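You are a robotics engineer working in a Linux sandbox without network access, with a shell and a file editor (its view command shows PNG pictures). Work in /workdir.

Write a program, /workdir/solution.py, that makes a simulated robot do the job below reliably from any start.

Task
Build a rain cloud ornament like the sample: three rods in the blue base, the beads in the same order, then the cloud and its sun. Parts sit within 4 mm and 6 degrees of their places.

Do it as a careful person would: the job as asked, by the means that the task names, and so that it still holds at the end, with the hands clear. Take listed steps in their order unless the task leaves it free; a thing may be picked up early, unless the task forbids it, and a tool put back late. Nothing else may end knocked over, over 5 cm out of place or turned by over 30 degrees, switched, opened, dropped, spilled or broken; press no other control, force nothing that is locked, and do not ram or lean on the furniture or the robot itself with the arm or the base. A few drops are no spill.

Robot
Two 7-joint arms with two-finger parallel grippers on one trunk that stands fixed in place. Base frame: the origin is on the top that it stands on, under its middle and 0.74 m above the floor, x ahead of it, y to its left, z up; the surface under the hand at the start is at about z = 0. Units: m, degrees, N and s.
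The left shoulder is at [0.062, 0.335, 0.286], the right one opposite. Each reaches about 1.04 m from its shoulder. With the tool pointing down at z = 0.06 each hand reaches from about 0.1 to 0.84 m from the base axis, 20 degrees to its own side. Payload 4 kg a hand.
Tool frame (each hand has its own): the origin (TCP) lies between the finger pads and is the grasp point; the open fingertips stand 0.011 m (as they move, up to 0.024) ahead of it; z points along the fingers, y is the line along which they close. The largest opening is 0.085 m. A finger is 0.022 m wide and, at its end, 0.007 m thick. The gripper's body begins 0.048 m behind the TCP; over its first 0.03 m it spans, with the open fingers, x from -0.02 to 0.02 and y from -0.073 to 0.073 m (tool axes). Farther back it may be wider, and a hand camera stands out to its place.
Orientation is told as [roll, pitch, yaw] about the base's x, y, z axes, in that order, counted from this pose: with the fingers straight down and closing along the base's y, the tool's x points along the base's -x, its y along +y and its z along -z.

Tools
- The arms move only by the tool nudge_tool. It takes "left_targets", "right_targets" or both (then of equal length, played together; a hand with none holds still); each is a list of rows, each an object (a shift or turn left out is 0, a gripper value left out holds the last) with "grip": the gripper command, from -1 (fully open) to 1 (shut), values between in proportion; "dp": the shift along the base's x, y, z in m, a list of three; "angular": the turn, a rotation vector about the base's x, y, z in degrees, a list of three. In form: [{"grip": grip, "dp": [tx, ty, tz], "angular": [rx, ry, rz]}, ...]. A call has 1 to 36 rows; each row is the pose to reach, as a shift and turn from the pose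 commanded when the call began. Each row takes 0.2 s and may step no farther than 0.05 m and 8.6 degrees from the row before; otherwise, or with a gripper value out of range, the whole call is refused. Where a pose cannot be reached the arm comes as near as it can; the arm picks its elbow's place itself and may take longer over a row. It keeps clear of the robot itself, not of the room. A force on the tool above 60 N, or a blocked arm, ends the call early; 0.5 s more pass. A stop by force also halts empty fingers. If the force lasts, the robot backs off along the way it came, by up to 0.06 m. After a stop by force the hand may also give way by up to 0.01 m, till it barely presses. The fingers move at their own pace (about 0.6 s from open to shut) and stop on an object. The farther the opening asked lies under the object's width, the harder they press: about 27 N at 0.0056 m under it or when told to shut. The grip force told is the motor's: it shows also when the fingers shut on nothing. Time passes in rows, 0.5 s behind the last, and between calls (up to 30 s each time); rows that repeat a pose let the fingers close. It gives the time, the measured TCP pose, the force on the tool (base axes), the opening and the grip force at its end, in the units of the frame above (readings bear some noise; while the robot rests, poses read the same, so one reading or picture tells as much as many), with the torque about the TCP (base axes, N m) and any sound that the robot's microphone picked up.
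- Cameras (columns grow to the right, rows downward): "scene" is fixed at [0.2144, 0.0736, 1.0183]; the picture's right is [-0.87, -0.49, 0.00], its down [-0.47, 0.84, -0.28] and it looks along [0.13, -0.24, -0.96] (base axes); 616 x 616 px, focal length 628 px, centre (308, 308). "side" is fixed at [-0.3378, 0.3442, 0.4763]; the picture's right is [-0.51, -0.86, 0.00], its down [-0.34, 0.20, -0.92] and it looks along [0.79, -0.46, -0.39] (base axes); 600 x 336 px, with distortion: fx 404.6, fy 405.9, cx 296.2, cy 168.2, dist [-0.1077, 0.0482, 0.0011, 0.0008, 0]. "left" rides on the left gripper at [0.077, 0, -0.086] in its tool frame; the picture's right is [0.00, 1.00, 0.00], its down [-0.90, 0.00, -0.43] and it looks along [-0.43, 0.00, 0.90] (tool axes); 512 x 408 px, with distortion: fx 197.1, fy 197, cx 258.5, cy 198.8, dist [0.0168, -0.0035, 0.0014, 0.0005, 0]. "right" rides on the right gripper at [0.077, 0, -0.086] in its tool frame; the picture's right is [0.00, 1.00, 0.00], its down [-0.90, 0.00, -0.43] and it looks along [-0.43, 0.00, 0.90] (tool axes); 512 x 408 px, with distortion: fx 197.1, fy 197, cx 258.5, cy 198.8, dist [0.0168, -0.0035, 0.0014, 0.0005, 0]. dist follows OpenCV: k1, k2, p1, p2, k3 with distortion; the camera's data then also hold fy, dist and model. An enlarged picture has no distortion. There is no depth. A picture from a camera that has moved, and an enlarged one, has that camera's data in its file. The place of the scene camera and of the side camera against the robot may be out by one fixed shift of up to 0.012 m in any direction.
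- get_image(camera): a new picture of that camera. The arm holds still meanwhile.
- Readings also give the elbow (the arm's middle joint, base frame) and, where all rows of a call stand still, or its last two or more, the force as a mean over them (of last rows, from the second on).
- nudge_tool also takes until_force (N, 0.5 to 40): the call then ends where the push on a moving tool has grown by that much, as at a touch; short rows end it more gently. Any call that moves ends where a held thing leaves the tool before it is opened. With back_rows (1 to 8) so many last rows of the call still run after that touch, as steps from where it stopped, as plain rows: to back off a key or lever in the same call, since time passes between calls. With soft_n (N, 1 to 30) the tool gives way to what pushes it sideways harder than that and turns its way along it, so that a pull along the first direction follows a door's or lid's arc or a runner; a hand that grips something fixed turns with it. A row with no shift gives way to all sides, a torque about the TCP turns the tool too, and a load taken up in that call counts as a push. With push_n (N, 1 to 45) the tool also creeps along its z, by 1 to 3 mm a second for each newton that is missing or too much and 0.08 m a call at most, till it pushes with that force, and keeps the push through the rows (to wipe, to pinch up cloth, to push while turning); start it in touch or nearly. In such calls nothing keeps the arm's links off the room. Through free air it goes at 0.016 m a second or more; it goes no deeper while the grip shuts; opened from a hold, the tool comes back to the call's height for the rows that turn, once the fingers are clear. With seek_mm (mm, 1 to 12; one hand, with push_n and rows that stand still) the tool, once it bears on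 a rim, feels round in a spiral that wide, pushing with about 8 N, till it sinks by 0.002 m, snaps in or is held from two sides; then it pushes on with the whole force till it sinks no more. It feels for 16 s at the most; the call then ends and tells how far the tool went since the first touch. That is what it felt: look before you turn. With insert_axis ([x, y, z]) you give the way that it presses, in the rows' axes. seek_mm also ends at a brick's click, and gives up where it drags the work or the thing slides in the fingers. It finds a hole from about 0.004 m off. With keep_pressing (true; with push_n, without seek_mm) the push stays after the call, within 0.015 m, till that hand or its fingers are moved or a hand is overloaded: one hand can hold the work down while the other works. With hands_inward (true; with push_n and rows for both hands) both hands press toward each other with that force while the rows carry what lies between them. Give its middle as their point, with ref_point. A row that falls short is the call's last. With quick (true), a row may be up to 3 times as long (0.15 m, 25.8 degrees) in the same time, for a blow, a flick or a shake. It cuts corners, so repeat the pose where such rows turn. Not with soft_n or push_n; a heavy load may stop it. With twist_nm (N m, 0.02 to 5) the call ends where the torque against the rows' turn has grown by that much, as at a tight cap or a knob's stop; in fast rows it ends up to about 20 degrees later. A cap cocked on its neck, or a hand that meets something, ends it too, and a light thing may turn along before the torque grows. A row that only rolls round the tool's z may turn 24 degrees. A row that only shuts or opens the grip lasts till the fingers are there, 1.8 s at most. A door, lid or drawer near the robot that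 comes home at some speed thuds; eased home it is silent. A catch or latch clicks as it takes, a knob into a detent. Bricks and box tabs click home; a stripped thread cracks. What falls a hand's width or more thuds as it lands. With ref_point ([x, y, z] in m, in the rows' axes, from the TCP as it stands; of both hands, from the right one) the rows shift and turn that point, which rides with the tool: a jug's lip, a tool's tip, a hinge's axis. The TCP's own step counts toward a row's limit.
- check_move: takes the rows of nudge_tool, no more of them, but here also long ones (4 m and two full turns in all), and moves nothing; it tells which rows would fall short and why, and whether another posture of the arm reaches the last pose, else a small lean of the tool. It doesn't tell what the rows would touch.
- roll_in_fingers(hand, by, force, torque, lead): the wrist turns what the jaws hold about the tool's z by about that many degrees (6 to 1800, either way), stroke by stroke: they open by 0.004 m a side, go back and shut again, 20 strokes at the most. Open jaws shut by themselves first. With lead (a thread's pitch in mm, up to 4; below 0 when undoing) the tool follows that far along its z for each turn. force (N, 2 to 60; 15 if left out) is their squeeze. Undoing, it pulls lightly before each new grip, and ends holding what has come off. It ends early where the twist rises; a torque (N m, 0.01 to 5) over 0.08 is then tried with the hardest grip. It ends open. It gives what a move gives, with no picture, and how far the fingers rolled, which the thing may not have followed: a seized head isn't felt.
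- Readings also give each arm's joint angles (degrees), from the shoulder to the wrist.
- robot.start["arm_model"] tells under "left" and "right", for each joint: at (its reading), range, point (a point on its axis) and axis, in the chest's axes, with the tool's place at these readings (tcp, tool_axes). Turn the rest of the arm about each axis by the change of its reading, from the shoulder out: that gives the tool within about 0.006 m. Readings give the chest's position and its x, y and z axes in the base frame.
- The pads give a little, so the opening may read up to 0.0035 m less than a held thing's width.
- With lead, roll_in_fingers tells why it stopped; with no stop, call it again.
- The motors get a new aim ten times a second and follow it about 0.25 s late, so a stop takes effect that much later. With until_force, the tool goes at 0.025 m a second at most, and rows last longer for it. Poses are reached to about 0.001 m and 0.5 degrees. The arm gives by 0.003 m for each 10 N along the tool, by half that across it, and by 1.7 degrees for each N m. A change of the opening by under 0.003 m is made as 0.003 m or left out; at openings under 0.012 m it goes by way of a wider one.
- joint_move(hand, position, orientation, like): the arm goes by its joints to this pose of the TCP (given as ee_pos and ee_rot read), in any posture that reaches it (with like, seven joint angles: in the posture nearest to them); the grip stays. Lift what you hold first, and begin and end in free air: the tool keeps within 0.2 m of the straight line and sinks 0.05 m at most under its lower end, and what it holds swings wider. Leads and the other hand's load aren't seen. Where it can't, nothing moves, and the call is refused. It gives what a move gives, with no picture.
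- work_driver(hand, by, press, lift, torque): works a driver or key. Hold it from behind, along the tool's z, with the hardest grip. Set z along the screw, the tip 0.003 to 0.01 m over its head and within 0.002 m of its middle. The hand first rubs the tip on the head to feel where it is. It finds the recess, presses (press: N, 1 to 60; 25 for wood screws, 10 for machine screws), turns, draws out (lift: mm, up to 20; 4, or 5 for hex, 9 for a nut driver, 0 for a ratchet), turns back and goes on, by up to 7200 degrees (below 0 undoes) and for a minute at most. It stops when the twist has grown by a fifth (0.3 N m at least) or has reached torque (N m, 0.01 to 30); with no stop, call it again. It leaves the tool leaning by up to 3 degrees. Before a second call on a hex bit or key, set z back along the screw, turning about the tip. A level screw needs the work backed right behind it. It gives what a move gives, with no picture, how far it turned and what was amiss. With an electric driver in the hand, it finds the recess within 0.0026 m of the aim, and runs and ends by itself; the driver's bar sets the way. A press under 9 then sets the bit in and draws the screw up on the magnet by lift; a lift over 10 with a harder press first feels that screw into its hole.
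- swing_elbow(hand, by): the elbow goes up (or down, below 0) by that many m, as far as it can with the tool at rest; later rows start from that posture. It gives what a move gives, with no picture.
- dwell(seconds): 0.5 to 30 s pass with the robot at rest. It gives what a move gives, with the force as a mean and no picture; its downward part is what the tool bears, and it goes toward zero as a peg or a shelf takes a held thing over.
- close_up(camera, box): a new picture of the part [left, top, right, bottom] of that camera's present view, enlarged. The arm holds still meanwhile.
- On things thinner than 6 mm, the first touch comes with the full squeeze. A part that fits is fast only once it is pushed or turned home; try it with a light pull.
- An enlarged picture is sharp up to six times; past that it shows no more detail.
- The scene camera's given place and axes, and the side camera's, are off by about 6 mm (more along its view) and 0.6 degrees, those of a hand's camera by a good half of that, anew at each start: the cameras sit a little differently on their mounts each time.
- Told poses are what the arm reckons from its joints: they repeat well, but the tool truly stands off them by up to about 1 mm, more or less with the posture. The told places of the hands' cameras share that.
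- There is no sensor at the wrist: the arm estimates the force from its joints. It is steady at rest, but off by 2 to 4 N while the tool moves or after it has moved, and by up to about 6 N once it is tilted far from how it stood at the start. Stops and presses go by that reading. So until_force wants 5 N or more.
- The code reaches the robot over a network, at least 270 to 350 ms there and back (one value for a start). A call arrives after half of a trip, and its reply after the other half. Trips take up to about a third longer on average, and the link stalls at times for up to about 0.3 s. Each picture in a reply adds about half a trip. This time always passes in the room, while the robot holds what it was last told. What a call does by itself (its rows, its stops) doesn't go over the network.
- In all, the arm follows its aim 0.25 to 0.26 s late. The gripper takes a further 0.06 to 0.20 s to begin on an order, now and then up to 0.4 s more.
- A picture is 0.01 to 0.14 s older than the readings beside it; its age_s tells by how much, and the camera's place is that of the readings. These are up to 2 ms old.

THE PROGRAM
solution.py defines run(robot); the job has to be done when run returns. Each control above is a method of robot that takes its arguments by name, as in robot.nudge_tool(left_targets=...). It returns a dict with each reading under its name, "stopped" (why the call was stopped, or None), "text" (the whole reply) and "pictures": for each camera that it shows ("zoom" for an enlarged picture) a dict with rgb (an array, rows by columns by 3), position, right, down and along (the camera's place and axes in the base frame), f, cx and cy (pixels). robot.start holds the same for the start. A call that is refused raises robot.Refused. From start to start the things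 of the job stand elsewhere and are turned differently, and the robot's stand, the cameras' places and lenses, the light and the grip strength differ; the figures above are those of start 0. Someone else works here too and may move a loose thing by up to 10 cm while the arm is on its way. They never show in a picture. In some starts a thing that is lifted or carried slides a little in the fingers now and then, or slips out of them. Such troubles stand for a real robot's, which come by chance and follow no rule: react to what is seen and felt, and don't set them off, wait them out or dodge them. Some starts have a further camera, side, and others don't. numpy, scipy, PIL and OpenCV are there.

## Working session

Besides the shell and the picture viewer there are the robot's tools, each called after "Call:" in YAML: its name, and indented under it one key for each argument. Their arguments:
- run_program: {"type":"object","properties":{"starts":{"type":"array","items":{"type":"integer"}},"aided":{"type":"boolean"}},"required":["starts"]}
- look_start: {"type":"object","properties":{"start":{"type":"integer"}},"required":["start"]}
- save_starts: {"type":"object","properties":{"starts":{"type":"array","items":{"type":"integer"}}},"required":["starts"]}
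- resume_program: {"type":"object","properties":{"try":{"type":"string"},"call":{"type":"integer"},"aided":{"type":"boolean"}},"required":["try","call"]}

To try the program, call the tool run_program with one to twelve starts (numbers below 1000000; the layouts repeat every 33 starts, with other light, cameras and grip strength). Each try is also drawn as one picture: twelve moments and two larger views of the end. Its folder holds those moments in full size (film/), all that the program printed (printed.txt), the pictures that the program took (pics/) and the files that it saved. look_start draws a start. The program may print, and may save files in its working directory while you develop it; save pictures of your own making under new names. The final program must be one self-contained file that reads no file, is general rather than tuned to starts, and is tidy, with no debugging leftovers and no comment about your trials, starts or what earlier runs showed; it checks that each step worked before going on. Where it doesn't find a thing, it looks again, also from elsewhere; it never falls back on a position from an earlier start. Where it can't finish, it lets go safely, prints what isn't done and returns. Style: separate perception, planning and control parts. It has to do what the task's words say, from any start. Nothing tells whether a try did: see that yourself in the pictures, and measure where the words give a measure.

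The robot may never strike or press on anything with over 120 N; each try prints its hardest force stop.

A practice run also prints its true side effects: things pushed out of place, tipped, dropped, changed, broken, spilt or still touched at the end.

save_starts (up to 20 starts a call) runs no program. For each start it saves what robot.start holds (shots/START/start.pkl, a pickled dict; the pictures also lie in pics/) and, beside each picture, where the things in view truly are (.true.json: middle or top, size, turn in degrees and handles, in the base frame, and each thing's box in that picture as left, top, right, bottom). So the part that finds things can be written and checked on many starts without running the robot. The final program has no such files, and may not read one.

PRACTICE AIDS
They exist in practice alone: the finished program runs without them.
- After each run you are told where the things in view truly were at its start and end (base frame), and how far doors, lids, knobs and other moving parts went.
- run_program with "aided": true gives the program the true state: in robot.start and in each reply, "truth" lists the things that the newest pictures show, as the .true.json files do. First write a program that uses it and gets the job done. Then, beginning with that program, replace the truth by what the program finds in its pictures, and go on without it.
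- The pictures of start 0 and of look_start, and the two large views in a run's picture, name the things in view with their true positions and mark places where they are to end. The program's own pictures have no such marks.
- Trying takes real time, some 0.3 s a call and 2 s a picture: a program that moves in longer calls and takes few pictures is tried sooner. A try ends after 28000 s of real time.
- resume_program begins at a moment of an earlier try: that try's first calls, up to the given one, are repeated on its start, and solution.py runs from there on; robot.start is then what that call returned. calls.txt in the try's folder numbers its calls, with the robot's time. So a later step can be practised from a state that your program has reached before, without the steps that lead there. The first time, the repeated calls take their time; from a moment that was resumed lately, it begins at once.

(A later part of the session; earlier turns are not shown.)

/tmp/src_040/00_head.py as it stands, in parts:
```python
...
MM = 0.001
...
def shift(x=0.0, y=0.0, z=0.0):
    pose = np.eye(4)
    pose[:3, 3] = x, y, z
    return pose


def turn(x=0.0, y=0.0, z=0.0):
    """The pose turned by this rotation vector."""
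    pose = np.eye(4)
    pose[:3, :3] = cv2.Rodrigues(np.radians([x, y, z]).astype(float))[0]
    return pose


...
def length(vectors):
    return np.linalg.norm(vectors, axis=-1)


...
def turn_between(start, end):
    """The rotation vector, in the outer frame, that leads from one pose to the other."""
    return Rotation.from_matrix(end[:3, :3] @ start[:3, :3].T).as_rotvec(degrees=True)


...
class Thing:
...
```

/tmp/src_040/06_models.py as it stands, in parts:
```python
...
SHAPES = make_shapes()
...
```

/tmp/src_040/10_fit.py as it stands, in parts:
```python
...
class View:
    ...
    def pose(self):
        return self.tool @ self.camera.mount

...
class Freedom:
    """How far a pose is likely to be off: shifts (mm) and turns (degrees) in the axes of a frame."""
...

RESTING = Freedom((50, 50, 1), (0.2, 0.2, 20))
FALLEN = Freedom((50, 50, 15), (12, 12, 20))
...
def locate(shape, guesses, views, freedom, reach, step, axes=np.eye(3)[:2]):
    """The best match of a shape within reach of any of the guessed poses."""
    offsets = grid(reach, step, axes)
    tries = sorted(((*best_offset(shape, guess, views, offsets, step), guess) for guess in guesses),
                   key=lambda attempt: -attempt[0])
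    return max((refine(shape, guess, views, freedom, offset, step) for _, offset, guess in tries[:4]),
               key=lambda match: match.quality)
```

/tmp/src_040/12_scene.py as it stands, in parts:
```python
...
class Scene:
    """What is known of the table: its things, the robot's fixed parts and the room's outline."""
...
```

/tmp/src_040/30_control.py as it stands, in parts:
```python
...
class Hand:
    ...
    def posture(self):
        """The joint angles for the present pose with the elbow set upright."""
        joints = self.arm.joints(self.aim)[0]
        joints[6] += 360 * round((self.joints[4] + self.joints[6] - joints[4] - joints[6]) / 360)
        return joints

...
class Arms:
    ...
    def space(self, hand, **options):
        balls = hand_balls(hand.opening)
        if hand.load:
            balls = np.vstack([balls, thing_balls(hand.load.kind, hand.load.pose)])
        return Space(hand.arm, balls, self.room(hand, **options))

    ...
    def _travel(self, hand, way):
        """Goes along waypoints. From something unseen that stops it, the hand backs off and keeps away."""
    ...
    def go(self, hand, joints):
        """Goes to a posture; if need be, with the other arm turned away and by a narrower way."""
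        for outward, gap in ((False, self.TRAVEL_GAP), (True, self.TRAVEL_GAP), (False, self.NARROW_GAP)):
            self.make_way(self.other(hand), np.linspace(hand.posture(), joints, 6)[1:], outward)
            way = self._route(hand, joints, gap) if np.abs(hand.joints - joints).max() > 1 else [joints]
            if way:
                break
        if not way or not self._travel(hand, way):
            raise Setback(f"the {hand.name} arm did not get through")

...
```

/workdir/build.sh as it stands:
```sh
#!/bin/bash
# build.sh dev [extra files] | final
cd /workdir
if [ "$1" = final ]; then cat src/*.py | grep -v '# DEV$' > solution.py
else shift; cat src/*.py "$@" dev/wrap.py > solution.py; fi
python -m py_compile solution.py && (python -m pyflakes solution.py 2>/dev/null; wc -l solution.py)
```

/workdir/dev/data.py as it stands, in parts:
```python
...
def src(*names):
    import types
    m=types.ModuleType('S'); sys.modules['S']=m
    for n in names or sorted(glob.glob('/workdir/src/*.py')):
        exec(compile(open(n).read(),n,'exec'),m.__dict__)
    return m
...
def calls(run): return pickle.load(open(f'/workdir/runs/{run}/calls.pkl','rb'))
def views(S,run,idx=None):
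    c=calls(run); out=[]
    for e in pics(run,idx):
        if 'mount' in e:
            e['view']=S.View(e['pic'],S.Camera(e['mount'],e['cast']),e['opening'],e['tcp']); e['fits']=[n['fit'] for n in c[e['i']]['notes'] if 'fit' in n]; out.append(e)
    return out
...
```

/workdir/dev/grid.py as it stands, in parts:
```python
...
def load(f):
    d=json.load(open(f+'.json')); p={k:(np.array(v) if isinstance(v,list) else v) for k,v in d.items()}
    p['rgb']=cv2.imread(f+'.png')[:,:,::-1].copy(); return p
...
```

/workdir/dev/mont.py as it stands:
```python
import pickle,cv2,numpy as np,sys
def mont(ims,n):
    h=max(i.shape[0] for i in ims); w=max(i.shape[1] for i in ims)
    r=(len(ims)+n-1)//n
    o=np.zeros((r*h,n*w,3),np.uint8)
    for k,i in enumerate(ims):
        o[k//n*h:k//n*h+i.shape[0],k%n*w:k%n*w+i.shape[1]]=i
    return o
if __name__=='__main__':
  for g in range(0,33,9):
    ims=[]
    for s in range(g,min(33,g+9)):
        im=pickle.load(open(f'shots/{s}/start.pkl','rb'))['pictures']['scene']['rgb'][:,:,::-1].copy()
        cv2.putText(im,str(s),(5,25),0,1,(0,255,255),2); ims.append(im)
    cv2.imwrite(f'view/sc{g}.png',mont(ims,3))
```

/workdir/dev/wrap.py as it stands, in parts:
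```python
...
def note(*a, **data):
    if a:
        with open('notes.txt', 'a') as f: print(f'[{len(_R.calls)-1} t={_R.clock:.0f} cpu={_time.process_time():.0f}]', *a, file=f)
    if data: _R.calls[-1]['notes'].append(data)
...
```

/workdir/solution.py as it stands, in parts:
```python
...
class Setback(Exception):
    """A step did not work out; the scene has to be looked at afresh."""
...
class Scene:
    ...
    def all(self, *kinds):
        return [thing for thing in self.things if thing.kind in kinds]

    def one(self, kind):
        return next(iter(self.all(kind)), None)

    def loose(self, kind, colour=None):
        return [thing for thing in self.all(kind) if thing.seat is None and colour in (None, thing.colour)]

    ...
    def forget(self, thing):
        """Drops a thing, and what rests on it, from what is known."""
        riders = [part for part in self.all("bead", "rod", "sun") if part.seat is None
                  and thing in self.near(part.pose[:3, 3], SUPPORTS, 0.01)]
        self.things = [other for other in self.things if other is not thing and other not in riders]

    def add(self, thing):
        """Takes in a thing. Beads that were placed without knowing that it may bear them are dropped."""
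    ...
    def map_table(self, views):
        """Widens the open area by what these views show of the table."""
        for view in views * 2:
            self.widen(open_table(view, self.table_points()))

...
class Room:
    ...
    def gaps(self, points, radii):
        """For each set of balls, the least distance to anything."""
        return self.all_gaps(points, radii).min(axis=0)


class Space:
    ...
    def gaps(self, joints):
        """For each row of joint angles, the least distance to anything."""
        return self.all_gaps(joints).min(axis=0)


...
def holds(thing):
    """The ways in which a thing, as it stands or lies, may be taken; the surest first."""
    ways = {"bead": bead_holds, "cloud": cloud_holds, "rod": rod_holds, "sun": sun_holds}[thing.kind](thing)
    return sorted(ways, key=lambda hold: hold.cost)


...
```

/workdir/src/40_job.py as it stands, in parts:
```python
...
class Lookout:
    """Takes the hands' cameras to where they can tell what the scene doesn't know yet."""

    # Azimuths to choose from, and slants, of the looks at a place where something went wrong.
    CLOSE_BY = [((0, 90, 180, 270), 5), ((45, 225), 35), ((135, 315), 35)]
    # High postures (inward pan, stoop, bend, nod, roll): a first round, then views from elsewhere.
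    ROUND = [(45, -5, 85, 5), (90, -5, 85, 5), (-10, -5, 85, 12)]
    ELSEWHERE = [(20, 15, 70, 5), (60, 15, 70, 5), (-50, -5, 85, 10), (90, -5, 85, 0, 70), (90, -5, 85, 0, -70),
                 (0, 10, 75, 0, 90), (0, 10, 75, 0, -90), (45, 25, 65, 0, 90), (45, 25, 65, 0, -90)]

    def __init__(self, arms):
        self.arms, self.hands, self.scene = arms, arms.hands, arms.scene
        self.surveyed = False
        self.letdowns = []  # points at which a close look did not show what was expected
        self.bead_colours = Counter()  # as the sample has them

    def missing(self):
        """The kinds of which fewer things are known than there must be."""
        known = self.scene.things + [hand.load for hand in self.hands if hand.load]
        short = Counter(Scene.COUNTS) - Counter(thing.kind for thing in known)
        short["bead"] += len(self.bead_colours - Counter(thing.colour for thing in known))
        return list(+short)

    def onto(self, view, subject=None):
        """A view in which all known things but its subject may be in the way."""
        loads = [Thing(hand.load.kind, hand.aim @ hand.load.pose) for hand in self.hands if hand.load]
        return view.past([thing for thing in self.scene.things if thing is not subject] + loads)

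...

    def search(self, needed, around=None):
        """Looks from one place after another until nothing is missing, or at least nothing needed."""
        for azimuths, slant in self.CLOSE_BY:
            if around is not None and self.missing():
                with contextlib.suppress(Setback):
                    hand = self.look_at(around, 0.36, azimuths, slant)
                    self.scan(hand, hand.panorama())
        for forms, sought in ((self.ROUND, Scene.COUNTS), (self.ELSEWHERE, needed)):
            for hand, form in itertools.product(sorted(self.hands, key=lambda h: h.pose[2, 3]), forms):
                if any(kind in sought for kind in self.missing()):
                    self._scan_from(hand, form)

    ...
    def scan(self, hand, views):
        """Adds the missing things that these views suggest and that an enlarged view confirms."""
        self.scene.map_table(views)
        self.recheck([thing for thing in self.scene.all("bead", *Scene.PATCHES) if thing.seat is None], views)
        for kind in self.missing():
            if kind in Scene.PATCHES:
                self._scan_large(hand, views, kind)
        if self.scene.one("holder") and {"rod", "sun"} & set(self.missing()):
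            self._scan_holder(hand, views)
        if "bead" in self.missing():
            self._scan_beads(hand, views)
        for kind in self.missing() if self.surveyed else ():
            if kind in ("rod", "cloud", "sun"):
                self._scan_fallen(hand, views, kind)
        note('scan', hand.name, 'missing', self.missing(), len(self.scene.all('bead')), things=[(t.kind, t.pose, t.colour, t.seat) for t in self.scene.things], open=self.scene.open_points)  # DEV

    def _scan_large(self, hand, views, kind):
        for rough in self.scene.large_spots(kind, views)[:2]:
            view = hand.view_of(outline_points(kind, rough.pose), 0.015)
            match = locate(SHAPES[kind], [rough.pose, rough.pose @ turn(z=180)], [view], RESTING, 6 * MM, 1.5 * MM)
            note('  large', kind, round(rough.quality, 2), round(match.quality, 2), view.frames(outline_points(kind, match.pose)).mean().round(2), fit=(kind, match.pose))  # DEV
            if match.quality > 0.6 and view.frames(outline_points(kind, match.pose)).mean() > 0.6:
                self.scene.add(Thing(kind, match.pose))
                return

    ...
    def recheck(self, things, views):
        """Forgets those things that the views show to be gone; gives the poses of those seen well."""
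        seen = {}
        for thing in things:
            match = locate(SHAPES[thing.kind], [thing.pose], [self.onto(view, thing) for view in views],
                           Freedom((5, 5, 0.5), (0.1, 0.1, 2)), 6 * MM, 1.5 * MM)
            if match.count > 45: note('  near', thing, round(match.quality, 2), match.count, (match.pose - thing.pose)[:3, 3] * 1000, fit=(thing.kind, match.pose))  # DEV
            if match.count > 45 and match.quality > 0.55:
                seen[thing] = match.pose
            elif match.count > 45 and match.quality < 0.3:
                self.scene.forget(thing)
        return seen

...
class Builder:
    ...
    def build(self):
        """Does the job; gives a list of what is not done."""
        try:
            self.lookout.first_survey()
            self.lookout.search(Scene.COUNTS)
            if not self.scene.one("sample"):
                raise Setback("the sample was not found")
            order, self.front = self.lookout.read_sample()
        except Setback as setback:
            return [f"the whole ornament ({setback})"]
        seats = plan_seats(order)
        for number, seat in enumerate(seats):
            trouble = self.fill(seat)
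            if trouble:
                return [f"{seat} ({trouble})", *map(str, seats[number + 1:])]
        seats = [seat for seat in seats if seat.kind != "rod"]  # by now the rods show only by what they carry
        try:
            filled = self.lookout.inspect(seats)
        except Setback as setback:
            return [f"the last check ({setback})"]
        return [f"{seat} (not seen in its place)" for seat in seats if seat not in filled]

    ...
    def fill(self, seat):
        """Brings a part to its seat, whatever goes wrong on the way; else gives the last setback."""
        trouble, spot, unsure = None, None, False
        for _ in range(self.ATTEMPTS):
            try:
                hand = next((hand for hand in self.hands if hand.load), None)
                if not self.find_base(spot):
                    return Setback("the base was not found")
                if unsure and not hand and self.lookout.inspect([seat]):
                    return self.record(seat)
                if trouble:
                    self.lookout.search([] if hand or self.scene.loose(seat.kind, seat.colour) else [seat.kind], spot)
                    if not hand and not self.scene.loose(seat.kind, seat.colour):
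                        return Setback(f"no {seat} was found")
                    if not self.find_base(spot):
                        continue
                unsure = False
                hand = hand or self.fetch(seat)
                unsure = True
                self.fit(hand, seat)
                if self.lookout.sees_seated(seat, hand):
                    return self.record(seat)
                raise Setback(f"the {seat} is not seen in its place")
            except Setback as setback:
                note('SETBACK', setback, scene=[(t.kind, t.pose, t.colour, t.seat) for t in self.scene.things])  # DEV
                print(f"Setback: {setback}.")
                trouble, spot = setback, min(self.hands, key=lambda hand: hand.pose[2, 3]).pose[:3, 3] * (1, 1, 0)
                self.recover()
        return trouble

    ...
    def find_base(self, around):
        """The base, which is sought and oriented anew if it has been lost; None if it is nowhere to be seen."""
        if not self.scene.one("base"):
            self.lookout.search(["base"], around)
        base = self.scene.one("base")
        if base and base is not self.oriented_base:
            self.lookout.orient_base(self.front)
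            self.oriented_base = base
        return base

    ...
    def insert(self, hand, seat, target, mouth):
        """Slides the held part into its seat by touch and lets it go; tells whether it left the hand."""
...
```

```bash
cd /workdir && cat > dev/t_rival.py <<'E'
import sys,time,collections; sys.path.insert(0,'/workdir/dev')
from data import *
S=src(); MM=S.MM
runs=[os.path.basename(os.path.dirname(f)) for p in sys.argv[2:] for f in sorted(glob.glob(f'/workdir/runs/{p}*/calls.pkl'))]
rows=[]; rng=np.random.default_rng(0)
for run in runs:
    c=calls(run); scans=[(i,n['things']) for i,x in enumerate(c) for n in x['notes'] if 'things' in n]
    pans=[i for i,x in enumerate(c) if x['name']=='close_up' and x['args']['box'][:2]==[0,0] and i+1<len(c) and c[i+1]['name']=='close_up' and c[i+1]['args']['box'][1]==0 and c[i+1]['args']['box'][0]==240]
    pans=pans[:30 if run.startswith('043') else 7]
    V={e['i']:e['view'] for e in views(S,run,[j for i in pans for j in (i,i+1)])}
    for i in pans:
        prev=[t for j,t in scans if j<i]
        if not prev or i not in V or i+1 not in V: continue
        things=[S.Thing(*t) for t in prev[-1]]
        for th in things:
            if th.kind not in S.Scene.PATCHES or th.seat is not None: continue
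            past=[V[j].past([o for o in things if o is not th]) for j in (i,i+1)]
            d=rng.choice([-1,1])*rng.uniform(10,45)*MM
            for name,off in (('same',np.eye(4)),('x',S.shift(x=d)),('y',S.shift(y=d)),('flip',S.turn(z=180))):
                if name!='same' and (run.startswith('043') or name=='flip' and th.kind!='holder'): continue
                p=th.pose@off
                m=S.locate(S.SHAPES[th.kind],[p],past,S.Freedom((5,5,.5),(.1,.1,2)),6*MM,1.5*MM)
                if m.count<=45: break
                t=time.time()
                r=S.locate(S.SHAPES[th.kind],[p,p@S.turn(z=180)],past,S.RESTING,0.048,3*MM)
                rows.append((run,i,th.kind,name,d*1000,m.quality,m.count,r.quality,r.count,S.length((r.pose-p)[:3,3])*1000,S.length((r.pose-th.pose)[:3,3])*1000,S.length(S.turn_between(th.pose,r.pose)),time.time()-t))
pickle.dump(rows,open(sys.argv[1],'wb'))
E
(timeout 560 python dev/t_rival.py /tmp/r1.pkl 043 033 039 & timeout 560 python dev/t_rival.py /tmp/r2.pkl 031 032; wait)
cat > /tmp/r.py <<'E'
import pickle,numpy as np
R=pickle.load(open('/tmp/r1.pkl','rb'))+pickle.load(open('/tmp/r2.pkl','rb'))
f=lambda r:' '.join(str(round(v,2)) if isinstance(v,float) else str(v) for v in r)
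print('time',np.mean([r[-1] for r in R]))
print('misfit holder'); [print(f(r)) for r in R if r[0].startswith('043') and r[2]=='holder']
flag=lambda r:r[7]>max(0.6,r[5]+0.12)
print('flagged good'); [print(f(r)) for r in R if r[3]=='same' and flag(r) and not(r[0].startswith('043') and r[2]=='holder')]
for k in ('holder','base','board','cloud','sample'):
    for n in ('same','x','y','flip'):
        Q=[r for r in R if r[2]==k and r[3]==n and not r[0].startswith('043')]
        if Q: print(k,n,len(Q),'old drop',sum(r[5]<.3 for r in Q),'new drop',sum(r[5]<.3 or flag(r) for r in Q))
E
python /tmp/r.py
```

```text
time 0.0995724229182337
misfit holder
043_start332 28 holder same 11.43 0.52 379 0.69 392 17.81 17.81 0.15 0.15
043_start332 37 holder same -41.95 0.34 98 0.72 80 18.74 18.74 0.16 0.26
043_start332 49 holder same 20.86 0.32 127 0.73 100 17.77 17.77 0.06 0.15
043_start332 58 holder same 18.07 0.67 204 0.89 191 18.7 18.7 0.06 0.1
043_start332 62 holder same 33.52 0.3 97 0.72 76 18.83 18.83 0.12 0.31
043_start332 79 holder same 42.32 0.63 118 0.67 118 10.09 10.09 0.06 0.12
043_start332 83 holder same -31.5 0.54 243 0.81 243 17.74 17.74 0.05 0.05
043_start332 97 holder same -39.45 0.71 259 0.85 255 18.27 18.27 0.12 0.06
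043_start332 110 holder same 18.46 0.59 274 0.87 273 18.19 18.19 0.06 0.06
043_start332 124 holder same 29.62 0.65 201 0.9 189 18.47 18.47 0.11 0.1
043_start332 129 holder same 29.34 0.64 268 0.89 238 17.87 17.87 0.04 0.18
043_start332 141 holder same 24.54 0.65 220 0.86 193 18.56 18.56 0.08 0.21
043_start332 145 holder same 34.59 0.59 220 0.82 213 19.01 19.01 0.16 0.3
043_start332 149 holder same -44.18 0.55 272 0.78 271 18.65 18.65 0.15 0.1
043_start332 161 holder same 22.05 0.73 87 0.83 86 17.98 17.98 0.22 0.04
flagged good
039_start114 173 cloud same 12.64 0.1 244 0.87 217 69.94 69.94 0.95 0.1
holder same 79 old drop 0 new drop 0
holder x 76 old drop 2 new drop 67
holder y 73 old drop 33 new drop 69
holder flip 71 old drop 3 new drop 65
base same 154 old drop 1 new drop 1
base x 151 old drop 17 new drop 146
base y 146 old drop 113 new drop 143
board same 137 old drop 0 new drop 0
board x 136 old drop 11 new drop 129
board y 135 old drop 15 new drop 130
cloud same 88 old drop 6 new drop 6
cloud x 85 old drop 38 new drop 74
cloud y 83 old drop 69 new drop 82
sample same 38 old drop 0 new drop 0
sample x 37 old drop 13 new drop 36
sample y 37 old drop 19 new drop 36
```

```bash
cd /workdir && python - <<'E'
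p='src/40_job.py'; s=open(p).read()
def rep(a,b):
    global s
    assert s.count(a)==1,(s.count(a),a); s=s.replace(a,b)
rep('''    def search(self, needed, around=None):
        """Looks from one place after another until nothing is missing, or at least nothing needed."""
''','''    def search(self, wanting, around=None):
        """Looks round for whatever is missing, and then from further places for as long as wanting() holds."""
''')
rep('''        for forms, sought in ((self.ROUND, Scene.COUNTS), (self.ELSEWHERE, needed)):
''','''        for forms, worthwhile in ((self.ROUND, self.missing), (self.ELSEWHERE, wanting)):
''')
rep('''                if any(kind in sought for kind in self.missing()):
''','''                if worthwhile():
''')
rep('''        self.scene.map_table(views)
        self.recheck(''','''        self.scene.map_table(views)
        for thing in self.scene.all(*Scene.PATCHES):
            if thing.seat is None and thing.lean < 10:
                self._reconsider(thing, [self.onto(view, thing) for view in views])
        self.recheck(''')
rep('''    def _scan_large(self, hand, views, kind):
''','''    def _reconsider(self, thing, views):
        """Places a large thing anew where it fits clearly better, as its long edges also fit when shifted along."""
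        shape = SHAPES[thing.kind]
        match = locate(shape, [thing.pose], views, UNMOVED, 6 * MM, 1.5 * MM)
        if match.count > self.ENOUGH_EDGES:
            rival = locate(shape, [thing.pose, thing.pose @ turn(z=180)], views, RESTING, 0.048, 3 * MM)
            if rival.count > self.ENOUGH_EDGES and rival.quality > max(0.6, match.quality + 0.12):
                note('REPLACED', thing, round(match.quality, 2), round(rival.quality, 2), rival.count, (rival.pose - thing.pose)[:3, 3] * 1000, turn_between(thing.pose, rival.pose), fit=(thing.kind, rival.pose))  # DEV
                self.scene.forget(thing)
                self.scene.add(Thing(thing.kind, rival.pose))

    def _scan_large(self, hand, views, kind):
''')
rep('''            match = locate(SHAPES[thing.kind], [thing.pose], [self.onto(view, thing) for view in views],
                           Freedom((5, 5, 0.5), (0.1, 0.1, 2)), 6 * MM, 1.5 * MM)
''','''            match = locate(SHAPES[thing.kind], [thing.pose], [self.onto(view, thing) for view in views],
                           UNMOVED, 6 * MM, 1.5 * MM)
''')
rep("if match.count > 45 and match.quality > 0.55:","if match.count > self.ENOUGH_EDGES and match.quality > 0.55:")
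rep("elif match.count > 45 and match.quality < 0.3:","elif match.count > self.ENOUGH_EDGES and match.quality < 0.3:")
rep('''(45, 25, 65, 0, 90), (45, 25, 65, 0, -90)]
''','''(45, 25, 65, 0, 90), (45, 25, 65, 0, -90)]
    ENOUGH_EDGES = 45  # a view that shows no more edge points of a thing tells nothing about it
''')
rep("self.lookout.search(Scene.COUNTS)","self.lookout.search(self.lookout.missing)")
rep('''        trouble, spot, unsure = None, None, False
''','''        def wanting():
            return not hand and not self.scene.loose(seat.kind, seat.colour)

        trouble, spot, unsure = None, None, False
''')
rep('''                    self.lookout.search([] if hand or self.scene.loose(seat.kind, seat.colour) else [seat.kind], spot)
                    if not hand and not self.scene.loose(seat.kind, seat.colour):
''','''                    self.lookout.search(wanting, spot)
                    if wanting():
''')
rep('''self.lookout.search(["base"], around)''','''self.lookout.search(lambda: not self.scene.one("base"), around)''')
open(p,'w').write(s)
p='src/10_fit.py'; s=open(p).read()
rep("RESTING = Freedom(","UNMOVED = Freedom((5, 5, 0.5), (0.1, 0.1, 2))\nRESTING = Freedom(")
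open(p,'w').write(s)
E
cat > dev/job_misfit.py <<'E'


_large, _once = Lookout._scan_large, []
def _misfit(self, hand, views, kind):
    _large(self, hand, views, kind)
    holder = self.scene.one('holder')
    if kind == 'holder' and holder and not _once:
        _once.append(1); note('holder was', holder.pose[:3, 3] * 1000)
        holder.pose = shift(0.19892, -0.30963, 0.00024) @ turn(z=-98.23)
Lookout._scan_large = _misfit
E
python - <<'E'
p='/workdir/src/30_control.py'; s=open(p).read()
a='''        if not way or not self._travel(hand, way):
'''
if 'NO ROUTE' not in s:
    s=s.replace(a,'''        if not way: note('NO ROUTE', hand.name, hand.posture(), joints, self.space(hand).gaps(np.array([hand.posture(), joints])) * 1000)  # DEV\n'''+a); open(p,'w').write(s)
E
./build.sh final && awk 'length>120' solution.py | wc -l && diff /tmp/final_041.py solution.py | grep -c '^[<>]'; ./build.sh dev dev/job_misfit.py
```

```text
2362 solution.py
0
40
2429 solution.py
```

Call:
run_program:
  starts: [332]

```text
start 332: the program ran to its end; ended at 745 s after 429 calls; force stops 0; side effects: none; picture: runs/044_start332/film.png
truly, at the start (base frame, m): ornament base middle [0.232, -0.126, 0.015], turned 131.0 degrees; raindrop bead middle [0.418, 0.103, 0.014], turned 164.0 degrees; raindrop bead middle [0.302, -0.009, 0.014], turned -105.0 degrees; raindrop bead middle [0.12, 0.188, 0.01], turned 159.0 degrees; raindrop bead middle [0.428, 0.039, 0.014], turned -101.0 degrees; raindrop bead middle [0.354, -0.082, 0.014], turned 106.0 degrees; raindrop bead middle [0.417, -0.14, 0.014], turned 40.0 degrees; raindrop bead middle [0.422, -0.055, 0.014], turned -52.0 degrees; raindrop bead middle [0.425, 0.173, 0.014], turned -84.0 degrees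; raindrop bead middle [0.335, 0.251, 0.014], turned -76.0 degrees; brass rod middle [0.255, -0.28, 0.076], turned -98.0 degrees; brass rod middle [0.249, -0.325, 0.076], turned -98.0 degrees; brass rod middle [0.243, -0.37, 0.076], turned -98.0 degrees; plywood cloud middle [0.375, -0.273, 0.029], turned 61.0 degrees; plywood sun middle [0.196, -0.383, 0.039], turned -98.0 degrees; sample ornament middle [0.578, -0.121, 0.121], turned -72.0 degrees
truly, at the end (base frame, m): ornament base middle [0.232, -0.126, 0.015], turned 131.0 degrees; raindrop bead middle [0.26, -0.158, 0.044], turned 124.0 degrees; raindrop bead middle [0.204, -0.094, 0.044], turned -106.0 degrees; raindrop bead middle [0.204, -0.095, 0.071], turned -11.0 degrees; raindrop bead middle [0.231, -0.127, 0.044], turned -138.0 degrees; raindrop bead middle [0.232, -0.127, 0.071], turned 80.0 degrees; raindrop bead middle [0.231, -0.127, 0.098], turned 39.0 degrees; raindrop bead middle [0.259, -0.158, 0.071], turned -45.0 degrees; raindrop bead middle [0.259, -0.159, 0.098], turned -131.0 degrees; raindrop bead middle [0.204, -0.096, 0.098], turned -118.0 degrees; brass rod middle [0.232, -0.127, 0.072], turned -94.0 degrees; brass rod middle [0.259, -0.158, 0.072], turned -88.0 degrees; brass rod middle [0.204, -0.095, 0.072], turned -103.0 degrees; plywood cloud middle [0.231, -0.127, 0.151], turned 131.0 degrees; plywood sun middle [0.205, -0.096, 0.172], turned -48.0 degrees; bead board middle [0.165, 0.096, 0.01], turned -72.0 degrees
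Setback: the fingers did not close on the teal bead.
Setback: the cloud did not come along.
The left hand has lost the cloud.
The ornament is built.
```

```bash
cd /workdir && grep -E "holder was|REPLACED|in holder|NO ROUTE|REFUSED|stopped" runs/044_start332/notes.txt | grep -v "as was asked" | cut -c1-190 | head -30
python - <<'E'
# long pauses between calls of the earlier try (route search takes processor time)
L=[l.split() for l in open('/workdir/runs/042_start332/calls.txt')]
for a,b in zip(L,L[1:]):
    if float(b[1])-float(a[1])>6.5: print(a,b, round(float(b[1])-float(a[1]),1))
E
sed -n '/^class Route/,/^class Hold/p' src/20_planning.py
```

```text
[17 t=32 cpu=3] holder was [ 198.8 -309.4    0.2]
[18 t=32 cpu=5]   in holder rod 0.61 8
[18 t=32 cpu=5]   in holder rod 0.0 0
[18 t=32 cpu=5]   in holder rod 0.0 0
[18 t=32 cpu=5]   in holder sun 0.2 24
[28 t=32 cpu=7] REPLACED holder 0.52 0.69 391 [ -0.5 -18.2   0.8] [0.  0.2 0. ]
[32 t=32 cpu=9]   in holder rod 0.82 38
[32 t=32 cpu=9]   in holder rod 0.88 38
[32 t=32 cpu=9]   in holder rod 0.84 38
[32 t=32 cpu=9]   in holder sun 0.56 190
[373 t=638 cpu=62] stopped nudge_tool stopped in row 4 (left hand): the held thing left the tool; the commanded pose is now the measured one
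['5', '6.1', 's', 'joint_move'] ['6', '14.7', 's', 'joint_move'] 8.6
['312', '546.6', 's', 'close_up'] ['313', '562.4', 's', 'nudge_tool'] 15.8
['365', '658.2', 's', 'joint_move'] ['366', '666.7', 's', 'joint_move'] 8.5
['416', '776.9', 's', 'joint_move'] ['417', '783.6', 's', 'joint_move'] 6.7
['417', '783.6', 's', 'joint_move'] ['418', '790.4', 's', 'joint_move'] 6.8
class Route:
    """Finds joint waypoints that keep a gap to each obstacle; near either end it may be as tight as it is there."""

    TUCKS = [(-8, 0, 132, 0, 56), (-2, 0, 126, 0, 72), (0, 0, 130, 0, 64)]  # middle joints of an arm drawn in to pan
    CLUTTER = 0.045  # height over the table that is left to things that may have been moved unseen
    random = np.random.default_rng(0)

    def __init__(self, space, start, end, gap):
        self.space = space = Space(space.arm, space.balls, space.room, self.CLUTTER)
        self.arm, self.start, self.end, self.gap = space.arm, start, end, gap
        ends = np.array([start, end])
        space.room.admit(*space.body(ends), gap + 0.002)
        self.end_points, self.end_gaps = self.arm.chain(ends)[2][:, :3, 3], space.all_gaps(ends)

    def _free(self, start, end):
        count = int((np.abs(end - start) * [1, 1, 1, 1, 0.5, 0.5, 0.2]).max() / 1.2) + 2
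        joints = np.linspace(start, end, count)
        distances = length(self.arm.chain(joints)[2][:, None, :3, 3] - self.end_points)
        needed = np.minimum((self.end_gaps[:, None] - 0.003 + 0.15 * distances).min(axis=2), self.gap)
        return (self.space.all_gaps(joints) >= needed).all()

    def _lifted(self, joints, height):
        """These joints with the tool raised to a height, and drawn in as far as that needs."""
        pose = self.arm.chain(joints)[2][0]
        pose[2, 3] = max(pose[2, 3], height)
        inward = unit((self.arm.shoulder - pose[:3, 3]) * [1, 1, 0])
        options = self.arm.joints([shift(*(inward * way)) @ pose for way in (0, 0.05, -0.05, 0.1, -0.1, 0.2)])
        usable = self.arm.slack(options) >= min(0, self.arm.slack(joints))
        usable &= np.abs(options - joints).max(axis=1) < 120
        return options[usable][0] if usable.any() else joints

    def find(self):
        """The waypoints, or None."""
        start, end = self.start, self.end
        tucked = [[np.r_[joints[0], tuck, joints[6]] for joints in (start, end)] for tuck in self.TUCKS]
        for between, height in itertools.product([[], *tucked], (0.0, 0.12, 0.2, 0.26, 0.32, 0.38, 0.44)):
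            way = [start, self._lifted(start, height), *between, self._lifted(end, height), end]
            if all(self._free(a, b) for a, b in zip(way, way[1:])):
                return self._shortened(way)
        way = self._explore(start, end)
        return way and self._shortened(way)

    def _explore(self, start, end):
        """Grows a tree of free moves from either end until the two can be joined."""
        random, trees = self.random, [[[start]], [[end]]]
        for attempt in range(1200):
            tree, other = trees[attempt % 2], trees[1 - attempt % 2]
            branch = tree[random.integers(len(tree))]
            node = np.clip(branch[-1] + random.normal(0, [20, 12, 0, 12, 20, 20, 50]) * random.random(),
                           self.arm.LOW, self.arm.HIGH)
            node = self._lifted(node, random.uniform(0.0, 0.45))
            if not self._free(branch[-1], node):
                continue
            tree.append(branch + [node])
            partner = min(other, key=lambda way: length((way[-1] - node)[:6]))
            if self._free(node, partner[-1]):
                way = tree[-1] + partner[::-1]
                return way[::-1] if attempt % 2 else way
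        return None

    def _shortened(self, way):
        kept, at = [way[0]], 0
        while at < len(way) - 1:
            at = next(k for k in range(len(way) - 1, at, -1)
                      if k == at + 1 or self._free(way[at], way[k]))
            kept.append(way[at])
        return kept


@dataclass
class Hold:
```

```bash
cd /workdir && python - <<'E'
L=[l.split() for l in open('/workdir/runs/042_start332/calls.txt')]
out=[]
for a,b in zip(L,L[1:]):
    if 225<=int(a[0])<=440: out.append(f"{a[0]}{a[3][0]}:{float(b[1])-float(a[1]):.0f}")
print(' '.join(out))
E
cat dev/resume.py | head -30; sed -n '/    def fetch(self, seat)/,/    def stopovers/p;/    def pick_up(self, hand, plan)/,/    def plan_release/p' src/40_job.py | grep -v '# DEV'
```

```text
225j:0 226c:2 227n:3 228n:1 229n:2 230n:4 231j:0 232c:1 233n:0 234c:1 235c:2 236n:2 237n:3 238n:2 239n:1 240n:1 241n:0 242c:2 243n:1 244j:2 245j:2 246j:0 247c:1 248c:2 249n:3 250n:1 251n:2 252n:1 253j:2 254j:0 255c:1 256n:0 257c:0 258c:2 259n:2 260n:3 261n:2 262n:2 263n:1 264n:0 265c:4 266n:1 267j:3 268j:0 269c:2 270n:3 271n:1 272n:2 273n:3 274j:0 275c:1 276n:0 277c:0 278c:2 279n:2 280n:3 281n:2 282n:1 283n:2 284n:0 285c:2 286n:1 287j:2 288j:2 289j:0 290c:0 291c:2 292n:3 293n:2 294n:2 295n:4 296j:4 297j:4 298j:5 299j:2 300j:2 301j:0 302c:1 303n:0 304c:0 305c:2 306n:2 307n:3 308n:2 309n:1 310n:2 311n:0 312c:16 313n:1 314j:3 315j:0 316c:0 317c:2 318n:3 319n:2 320n:2 321n:1 322j:3 323j:1 324j:1 325n:3 326n:1 327n:2 328n:0 329c:4 330n:2 331j:3 332j:3 333j:0 334c:2 335n:3 336n:2 337n:2 338n:2 339j:4 340j:4 341j:0 342c:2 343j:0 344c:1 345n:0 346c:0 347c:2 348n:2 349n:2 350n:2 351n:1 352n:1 353n:0 354c:4 355n:1 356j:4 357j:2 358j:0 359c:0 360c:3 361n:3 362n:2 363n:2 364n:2 365j:8 366j:1 367j:0 368c:4 369j:4 370j:2 371j:1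 372n:3 373n:2 374n:1 375n:0 376c:3 377n:4 378j:4 379j:4 380j:2 381j:0 382c:1 383c:4 384j:0 385c:0 386c:3 387n:4 388j:0 389c:2 390n:3 391n:1 392n:2 393n:3 394j:2 395j:4 396j:4 397j:1 398j:2 399j:4 400j:4 401j:4 402j:0 403c:1 404n:0 405c:1 406c:3 407n:2 408n:2 409n:2 410n:2 411n:2 412n:0 413c:1 414n:3 415j:3 416j:7 417j:7 418j:0 419c:2 420n:3 421n:2 422n:2 423n:6 424j:0 425c:1 426n:0 427c:0 428c:2 429n:2 430n:3 431n:2 432n:1 433n:0 434c:1 435n:2 436j:4 437j:3 438n:1 439n:1 440n:1
import sys,base64,os; sys.path.insert(0,'/workdir/dev')
from data import *
run,i=sys.argv[1],int(sys.argv[2]); c=calls(run); N=[n for x in c[:i+1] for n in x['notes']]
st=dict(things=[n for n in N if 'scene' in n][-1]['scene'],open=[n for n in N if 'open' in n][-1]['open'],cams={n['hand']:(n['mount'],n['cast']) for n in N if 'mount' in n})
open('/workdir/dev/job_resume.py','w').write(f'''

import base64 as _b, pickle as _p
_st = _p.loads(_b.b64decode({base64.b64encode(pickle.dumps(st))!r}))
def _build(self):
    self.scene.things = [Thing(*t) for t in _st['things']]; self.scene.open_points = _st['open']
    for h in self.hands: h.camera.mount, h.camera.cast = _st['cams'][h.name]
    order = [['blue','white','teal'],['teal','blue','white'],['white','teal','blue']]
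    self.front, self.oriented_base, self.lookout.surveyed, self.lookout.bead_colours = -1, self.scene.one('base'), True, Counter(sum(order, []))
    seats = plan_seats(order); todo = []
    for s in seats:
        t = next((t for t in self.scene.fitted() if t.kind == s.kind and np.allclose(t.seat, s.pose)), None)
        if t: t.seat = s.pose
        else: todo.append(s)
    spot = min(self.hands, key=lambda hand: hand.pose[2, 3]).pose[:3, 3] * (1, 1, 0)
    self.recover(); self.lookout.search([todo[0].kind], spot)
    for s in todo[:{int(os.environ.get('SEATS',99))}]:
        trouble = self.fill(s)
        if trouble: return [f"{{s}} ({{trouble}})"]
    return []
Builder.build = _build
''')
os.system('/workdir/build.sh dev dev/job_resume.py')
    def fetch(self, seat):
        """Takes a part for a seat in a way that lets it be put there; gives the hand that holds it."""
        for _ in range(6):
            parts = self.scene.loose(seat.kind, seat.colour)
            if not parts:
                raise Setback(f"no {seat} was found")
            parts = [part for part in parts if self.scene.near(part.middle, ["base"], 0.02)] or parts
            goals = seat.goals(self.scene.one("base").pose)
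            choice = self.choose(parts, goals, self.hands)
            if not choice:
                self.rearrange(parts, goals)
            elif self.take(*choice, goals):
                return choice[0]
        raise Setback(f"no {seat} can be taken")

    def stopovers(self, kind, goals):
    def pick_up(self, hand, plan):
        thing, above = plan.thing, raised(plan.pick, PICK_RISE)
        if length(turn_between(hand.aim, above)) >= 8:
            self.arms.go_to(hand, above)
        approach = straight_line(hand.aim, above) + straight_line(above, raised(plan.pick, 0.036), 0.02)
        free = hand.follow(approach, plan.opening) and hand.feel(raised(plan.pick, 2 * MM * plan.hold.grazing), 4 * MM)
        advance = fingertip_reach(plan.hold.width) - fingertip_reach(plan.opening)
        if free and plan.hold.grazing:
            free = hand.feel(raised(plan.pick, -8 * MM - advance), MM)
        if not free:
            if hand.pose[2, 3] - plan.pick[2, 3] > 2.5 * MM:
                raise Setback(f"the fingers met something on their way to the {thing}")
            hand.move(raised(hand.aim, advance - 0.7 * MM if plan.hold.grazing else MM))
        self.origin = plan.pick @ plan.hold.pose
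        felt_floor = plan.hold.grazing and not free and abs(thing.lean - 90) < 2
        grasp = inverse(raised(plan.pick, -0.8 * MM if felt_floor else hand.aim[2, 3] - plan.pick[2, 3])) @ self.origin
        hand.grip(0.0)
        low, high = (21 * MM, 31 * MM) if thing.kind == "bead" else plan.hold.width + np.array([-4, 2]) * MM
        if not low < hand.opening < high:
            hand.grip(plan.opening)
            raise Setback(f"the fingers did not close on the {thing}")
        hand.load = Thing(thing.kind, grasp, thing.colour)
        if self.arms.other(hand).load:
            self.let_go(self.arms.other(hand), 0.0)
            self.origin = raised(self.origin, -self.origin[2, 3])
        if not hand.move(above, 0.02) or not hand.holding():
            raise Setback(f"the {thing} did not come along")

    def plan_release(self, hand, goals):
```

```bash
cd /workdir && python - <<'E'
p='/workdir/src/30_control.py'; s=open(p).read()
a='''        if not way or not self._travel(hand, way):
            raise Setback(f"the {hand.name} arm did not get through")
'''
assert s.count(a)==1
s=s.replace(a,'''        if not way:
            raise Setback(f"no free way was found for the {hand.name} arm")
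        if not self._travel(hand, way):
            raise Setback(f"the {hand.name} arm was stopped on its way")
'''); open(p,'w').write(s)
p='/workdir/dev/resume.py'; s=open(p).read()
s=s.replace("self.lookout.search([todo[0].kind], spot)","self.lookout.search(lambda: not self.scene.loose(todo[0].kind, todo[0].colour), spot)"); open(p,'w').write(s)
E
./build.sh final && cp solution.py /tmp/final_045.py && md5sum solution.py && grep -c "note(\|DEV" solution.py; diff /tmp/final_041.py solution.py
```

```text
2364 solution.py
248a7e2e11fe7008cc4deb5830df4d6c  solution.py
0
464a465
> UNMOVED = Freedom((5, 5, 0.5), (0.1, 0.1, 2))
1646,1647c1647,1650
<         if not way or not self._travel(hand, way):
<             raise Setback(f"the {hand.name} arm did not get through")
---
>         if not way:
>             raise Setback(f"no free way was found for the {hand.name} arm")
>         if not self._travel(hand, way):
>             raise Setback(f"the {hand.name} arm was stopped on its way")
1679a1683
>     ENOUGH_EDGES = 45  # a view that shows no more edge points of a thing tells nothing about it
1718,1719c1722,1723
<     def search(self, needed, around=None):
<         """Looks from one place after another until nothing is missing, or at least nothing needed."""
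---
>     def search(self, wanting, around=None):
>         """Looks round for whatever is missing, and then from further places for as long as wanting() holds."""
1725c1729
<         for forms, sought in ((self.ROUND, Scene.COUNTS), (self.ELSEWHERE, needed)):
---
>         for forms, worthwhile in ((self.ROUND, self.missing), (self.ELSEWHERE, wanting)):
1727c1731
<                 if any(kind in sought for kind in self.missing()):
---
>                 if worthwhile():
1739a1744,1746
>         for thing in self.scene.all(*Scene.PATCHES):
>             if thing.seat is None and thing.lean < 10:
>                 self._reconsider(thing, [self.onto(view, thing) for view in views])
1751a1759,1768
>     def _reconsider(self, thing, views):
>         """Places a large thing anew where it fits clearly better, as its long edges also fit when shifted along."""
>         shape = SHAPES[thing.kind]
>         match = locate(shape, [thing.pose], views, UNMOVED, 6 * MM, 1.5 * MM)
>         if match.count > self.ENOUGH_EDGES:
>             rival = locate(shape, [thing.pose, thing.pose @ turn(z=180)], views, RESTING, 0.048, 3 * MM)
>             if rival.count > self.ENOUGH_EDGES and rival.quality > max(0.6, match.quality + 0.12):
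>                 self.scene.forget(thing)
>                 self.scene.add(Thing(thing.kind, rival.pose))
> 
1879,1880c1896,1897
<                            Freedom((5, 5, 0.5), (0.1, 0.1, 2)), 6 * MM, 1.5 * MM)
<             if match.count > 45 and match.quality > 0.55:
---
>                            UNMOVED, 6 * MM, 1.5 * MM)
>             if match.count > self.ENOUGH_EDGES and match.quality > 0.55:
1882c1899
<             elif match.count > 45 and match.quality < 0.3:
---
>             elif match.count > self.ENOUGH_EDGES and match.quality < 0.3:
1989c2006
<             self.lookout.search(Scene.COUNTS)
---
>             self.lookout.search(self.lookout.missing)
2014a2032,2034
>         def wanting():
>             return not hand and not self.scene.loose(seat.kind, seat.colour)
> 
2024,2025c2044,2045
<                     self.lookout.search([] if hand or self.scene.loose(seat.kind, seat.colour) else [seat.kind], spot)
<                     if not hand and not self.scene.loose(seat.kind, seat.colour):
---
>                     self.lookout.search(wanting, spot)
>                     if wanting():
2056c2076
<             self.lookout.search(["base"], around)
---
>             self.lookout.search(lambda: not self.scene.one("base"), around)
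```

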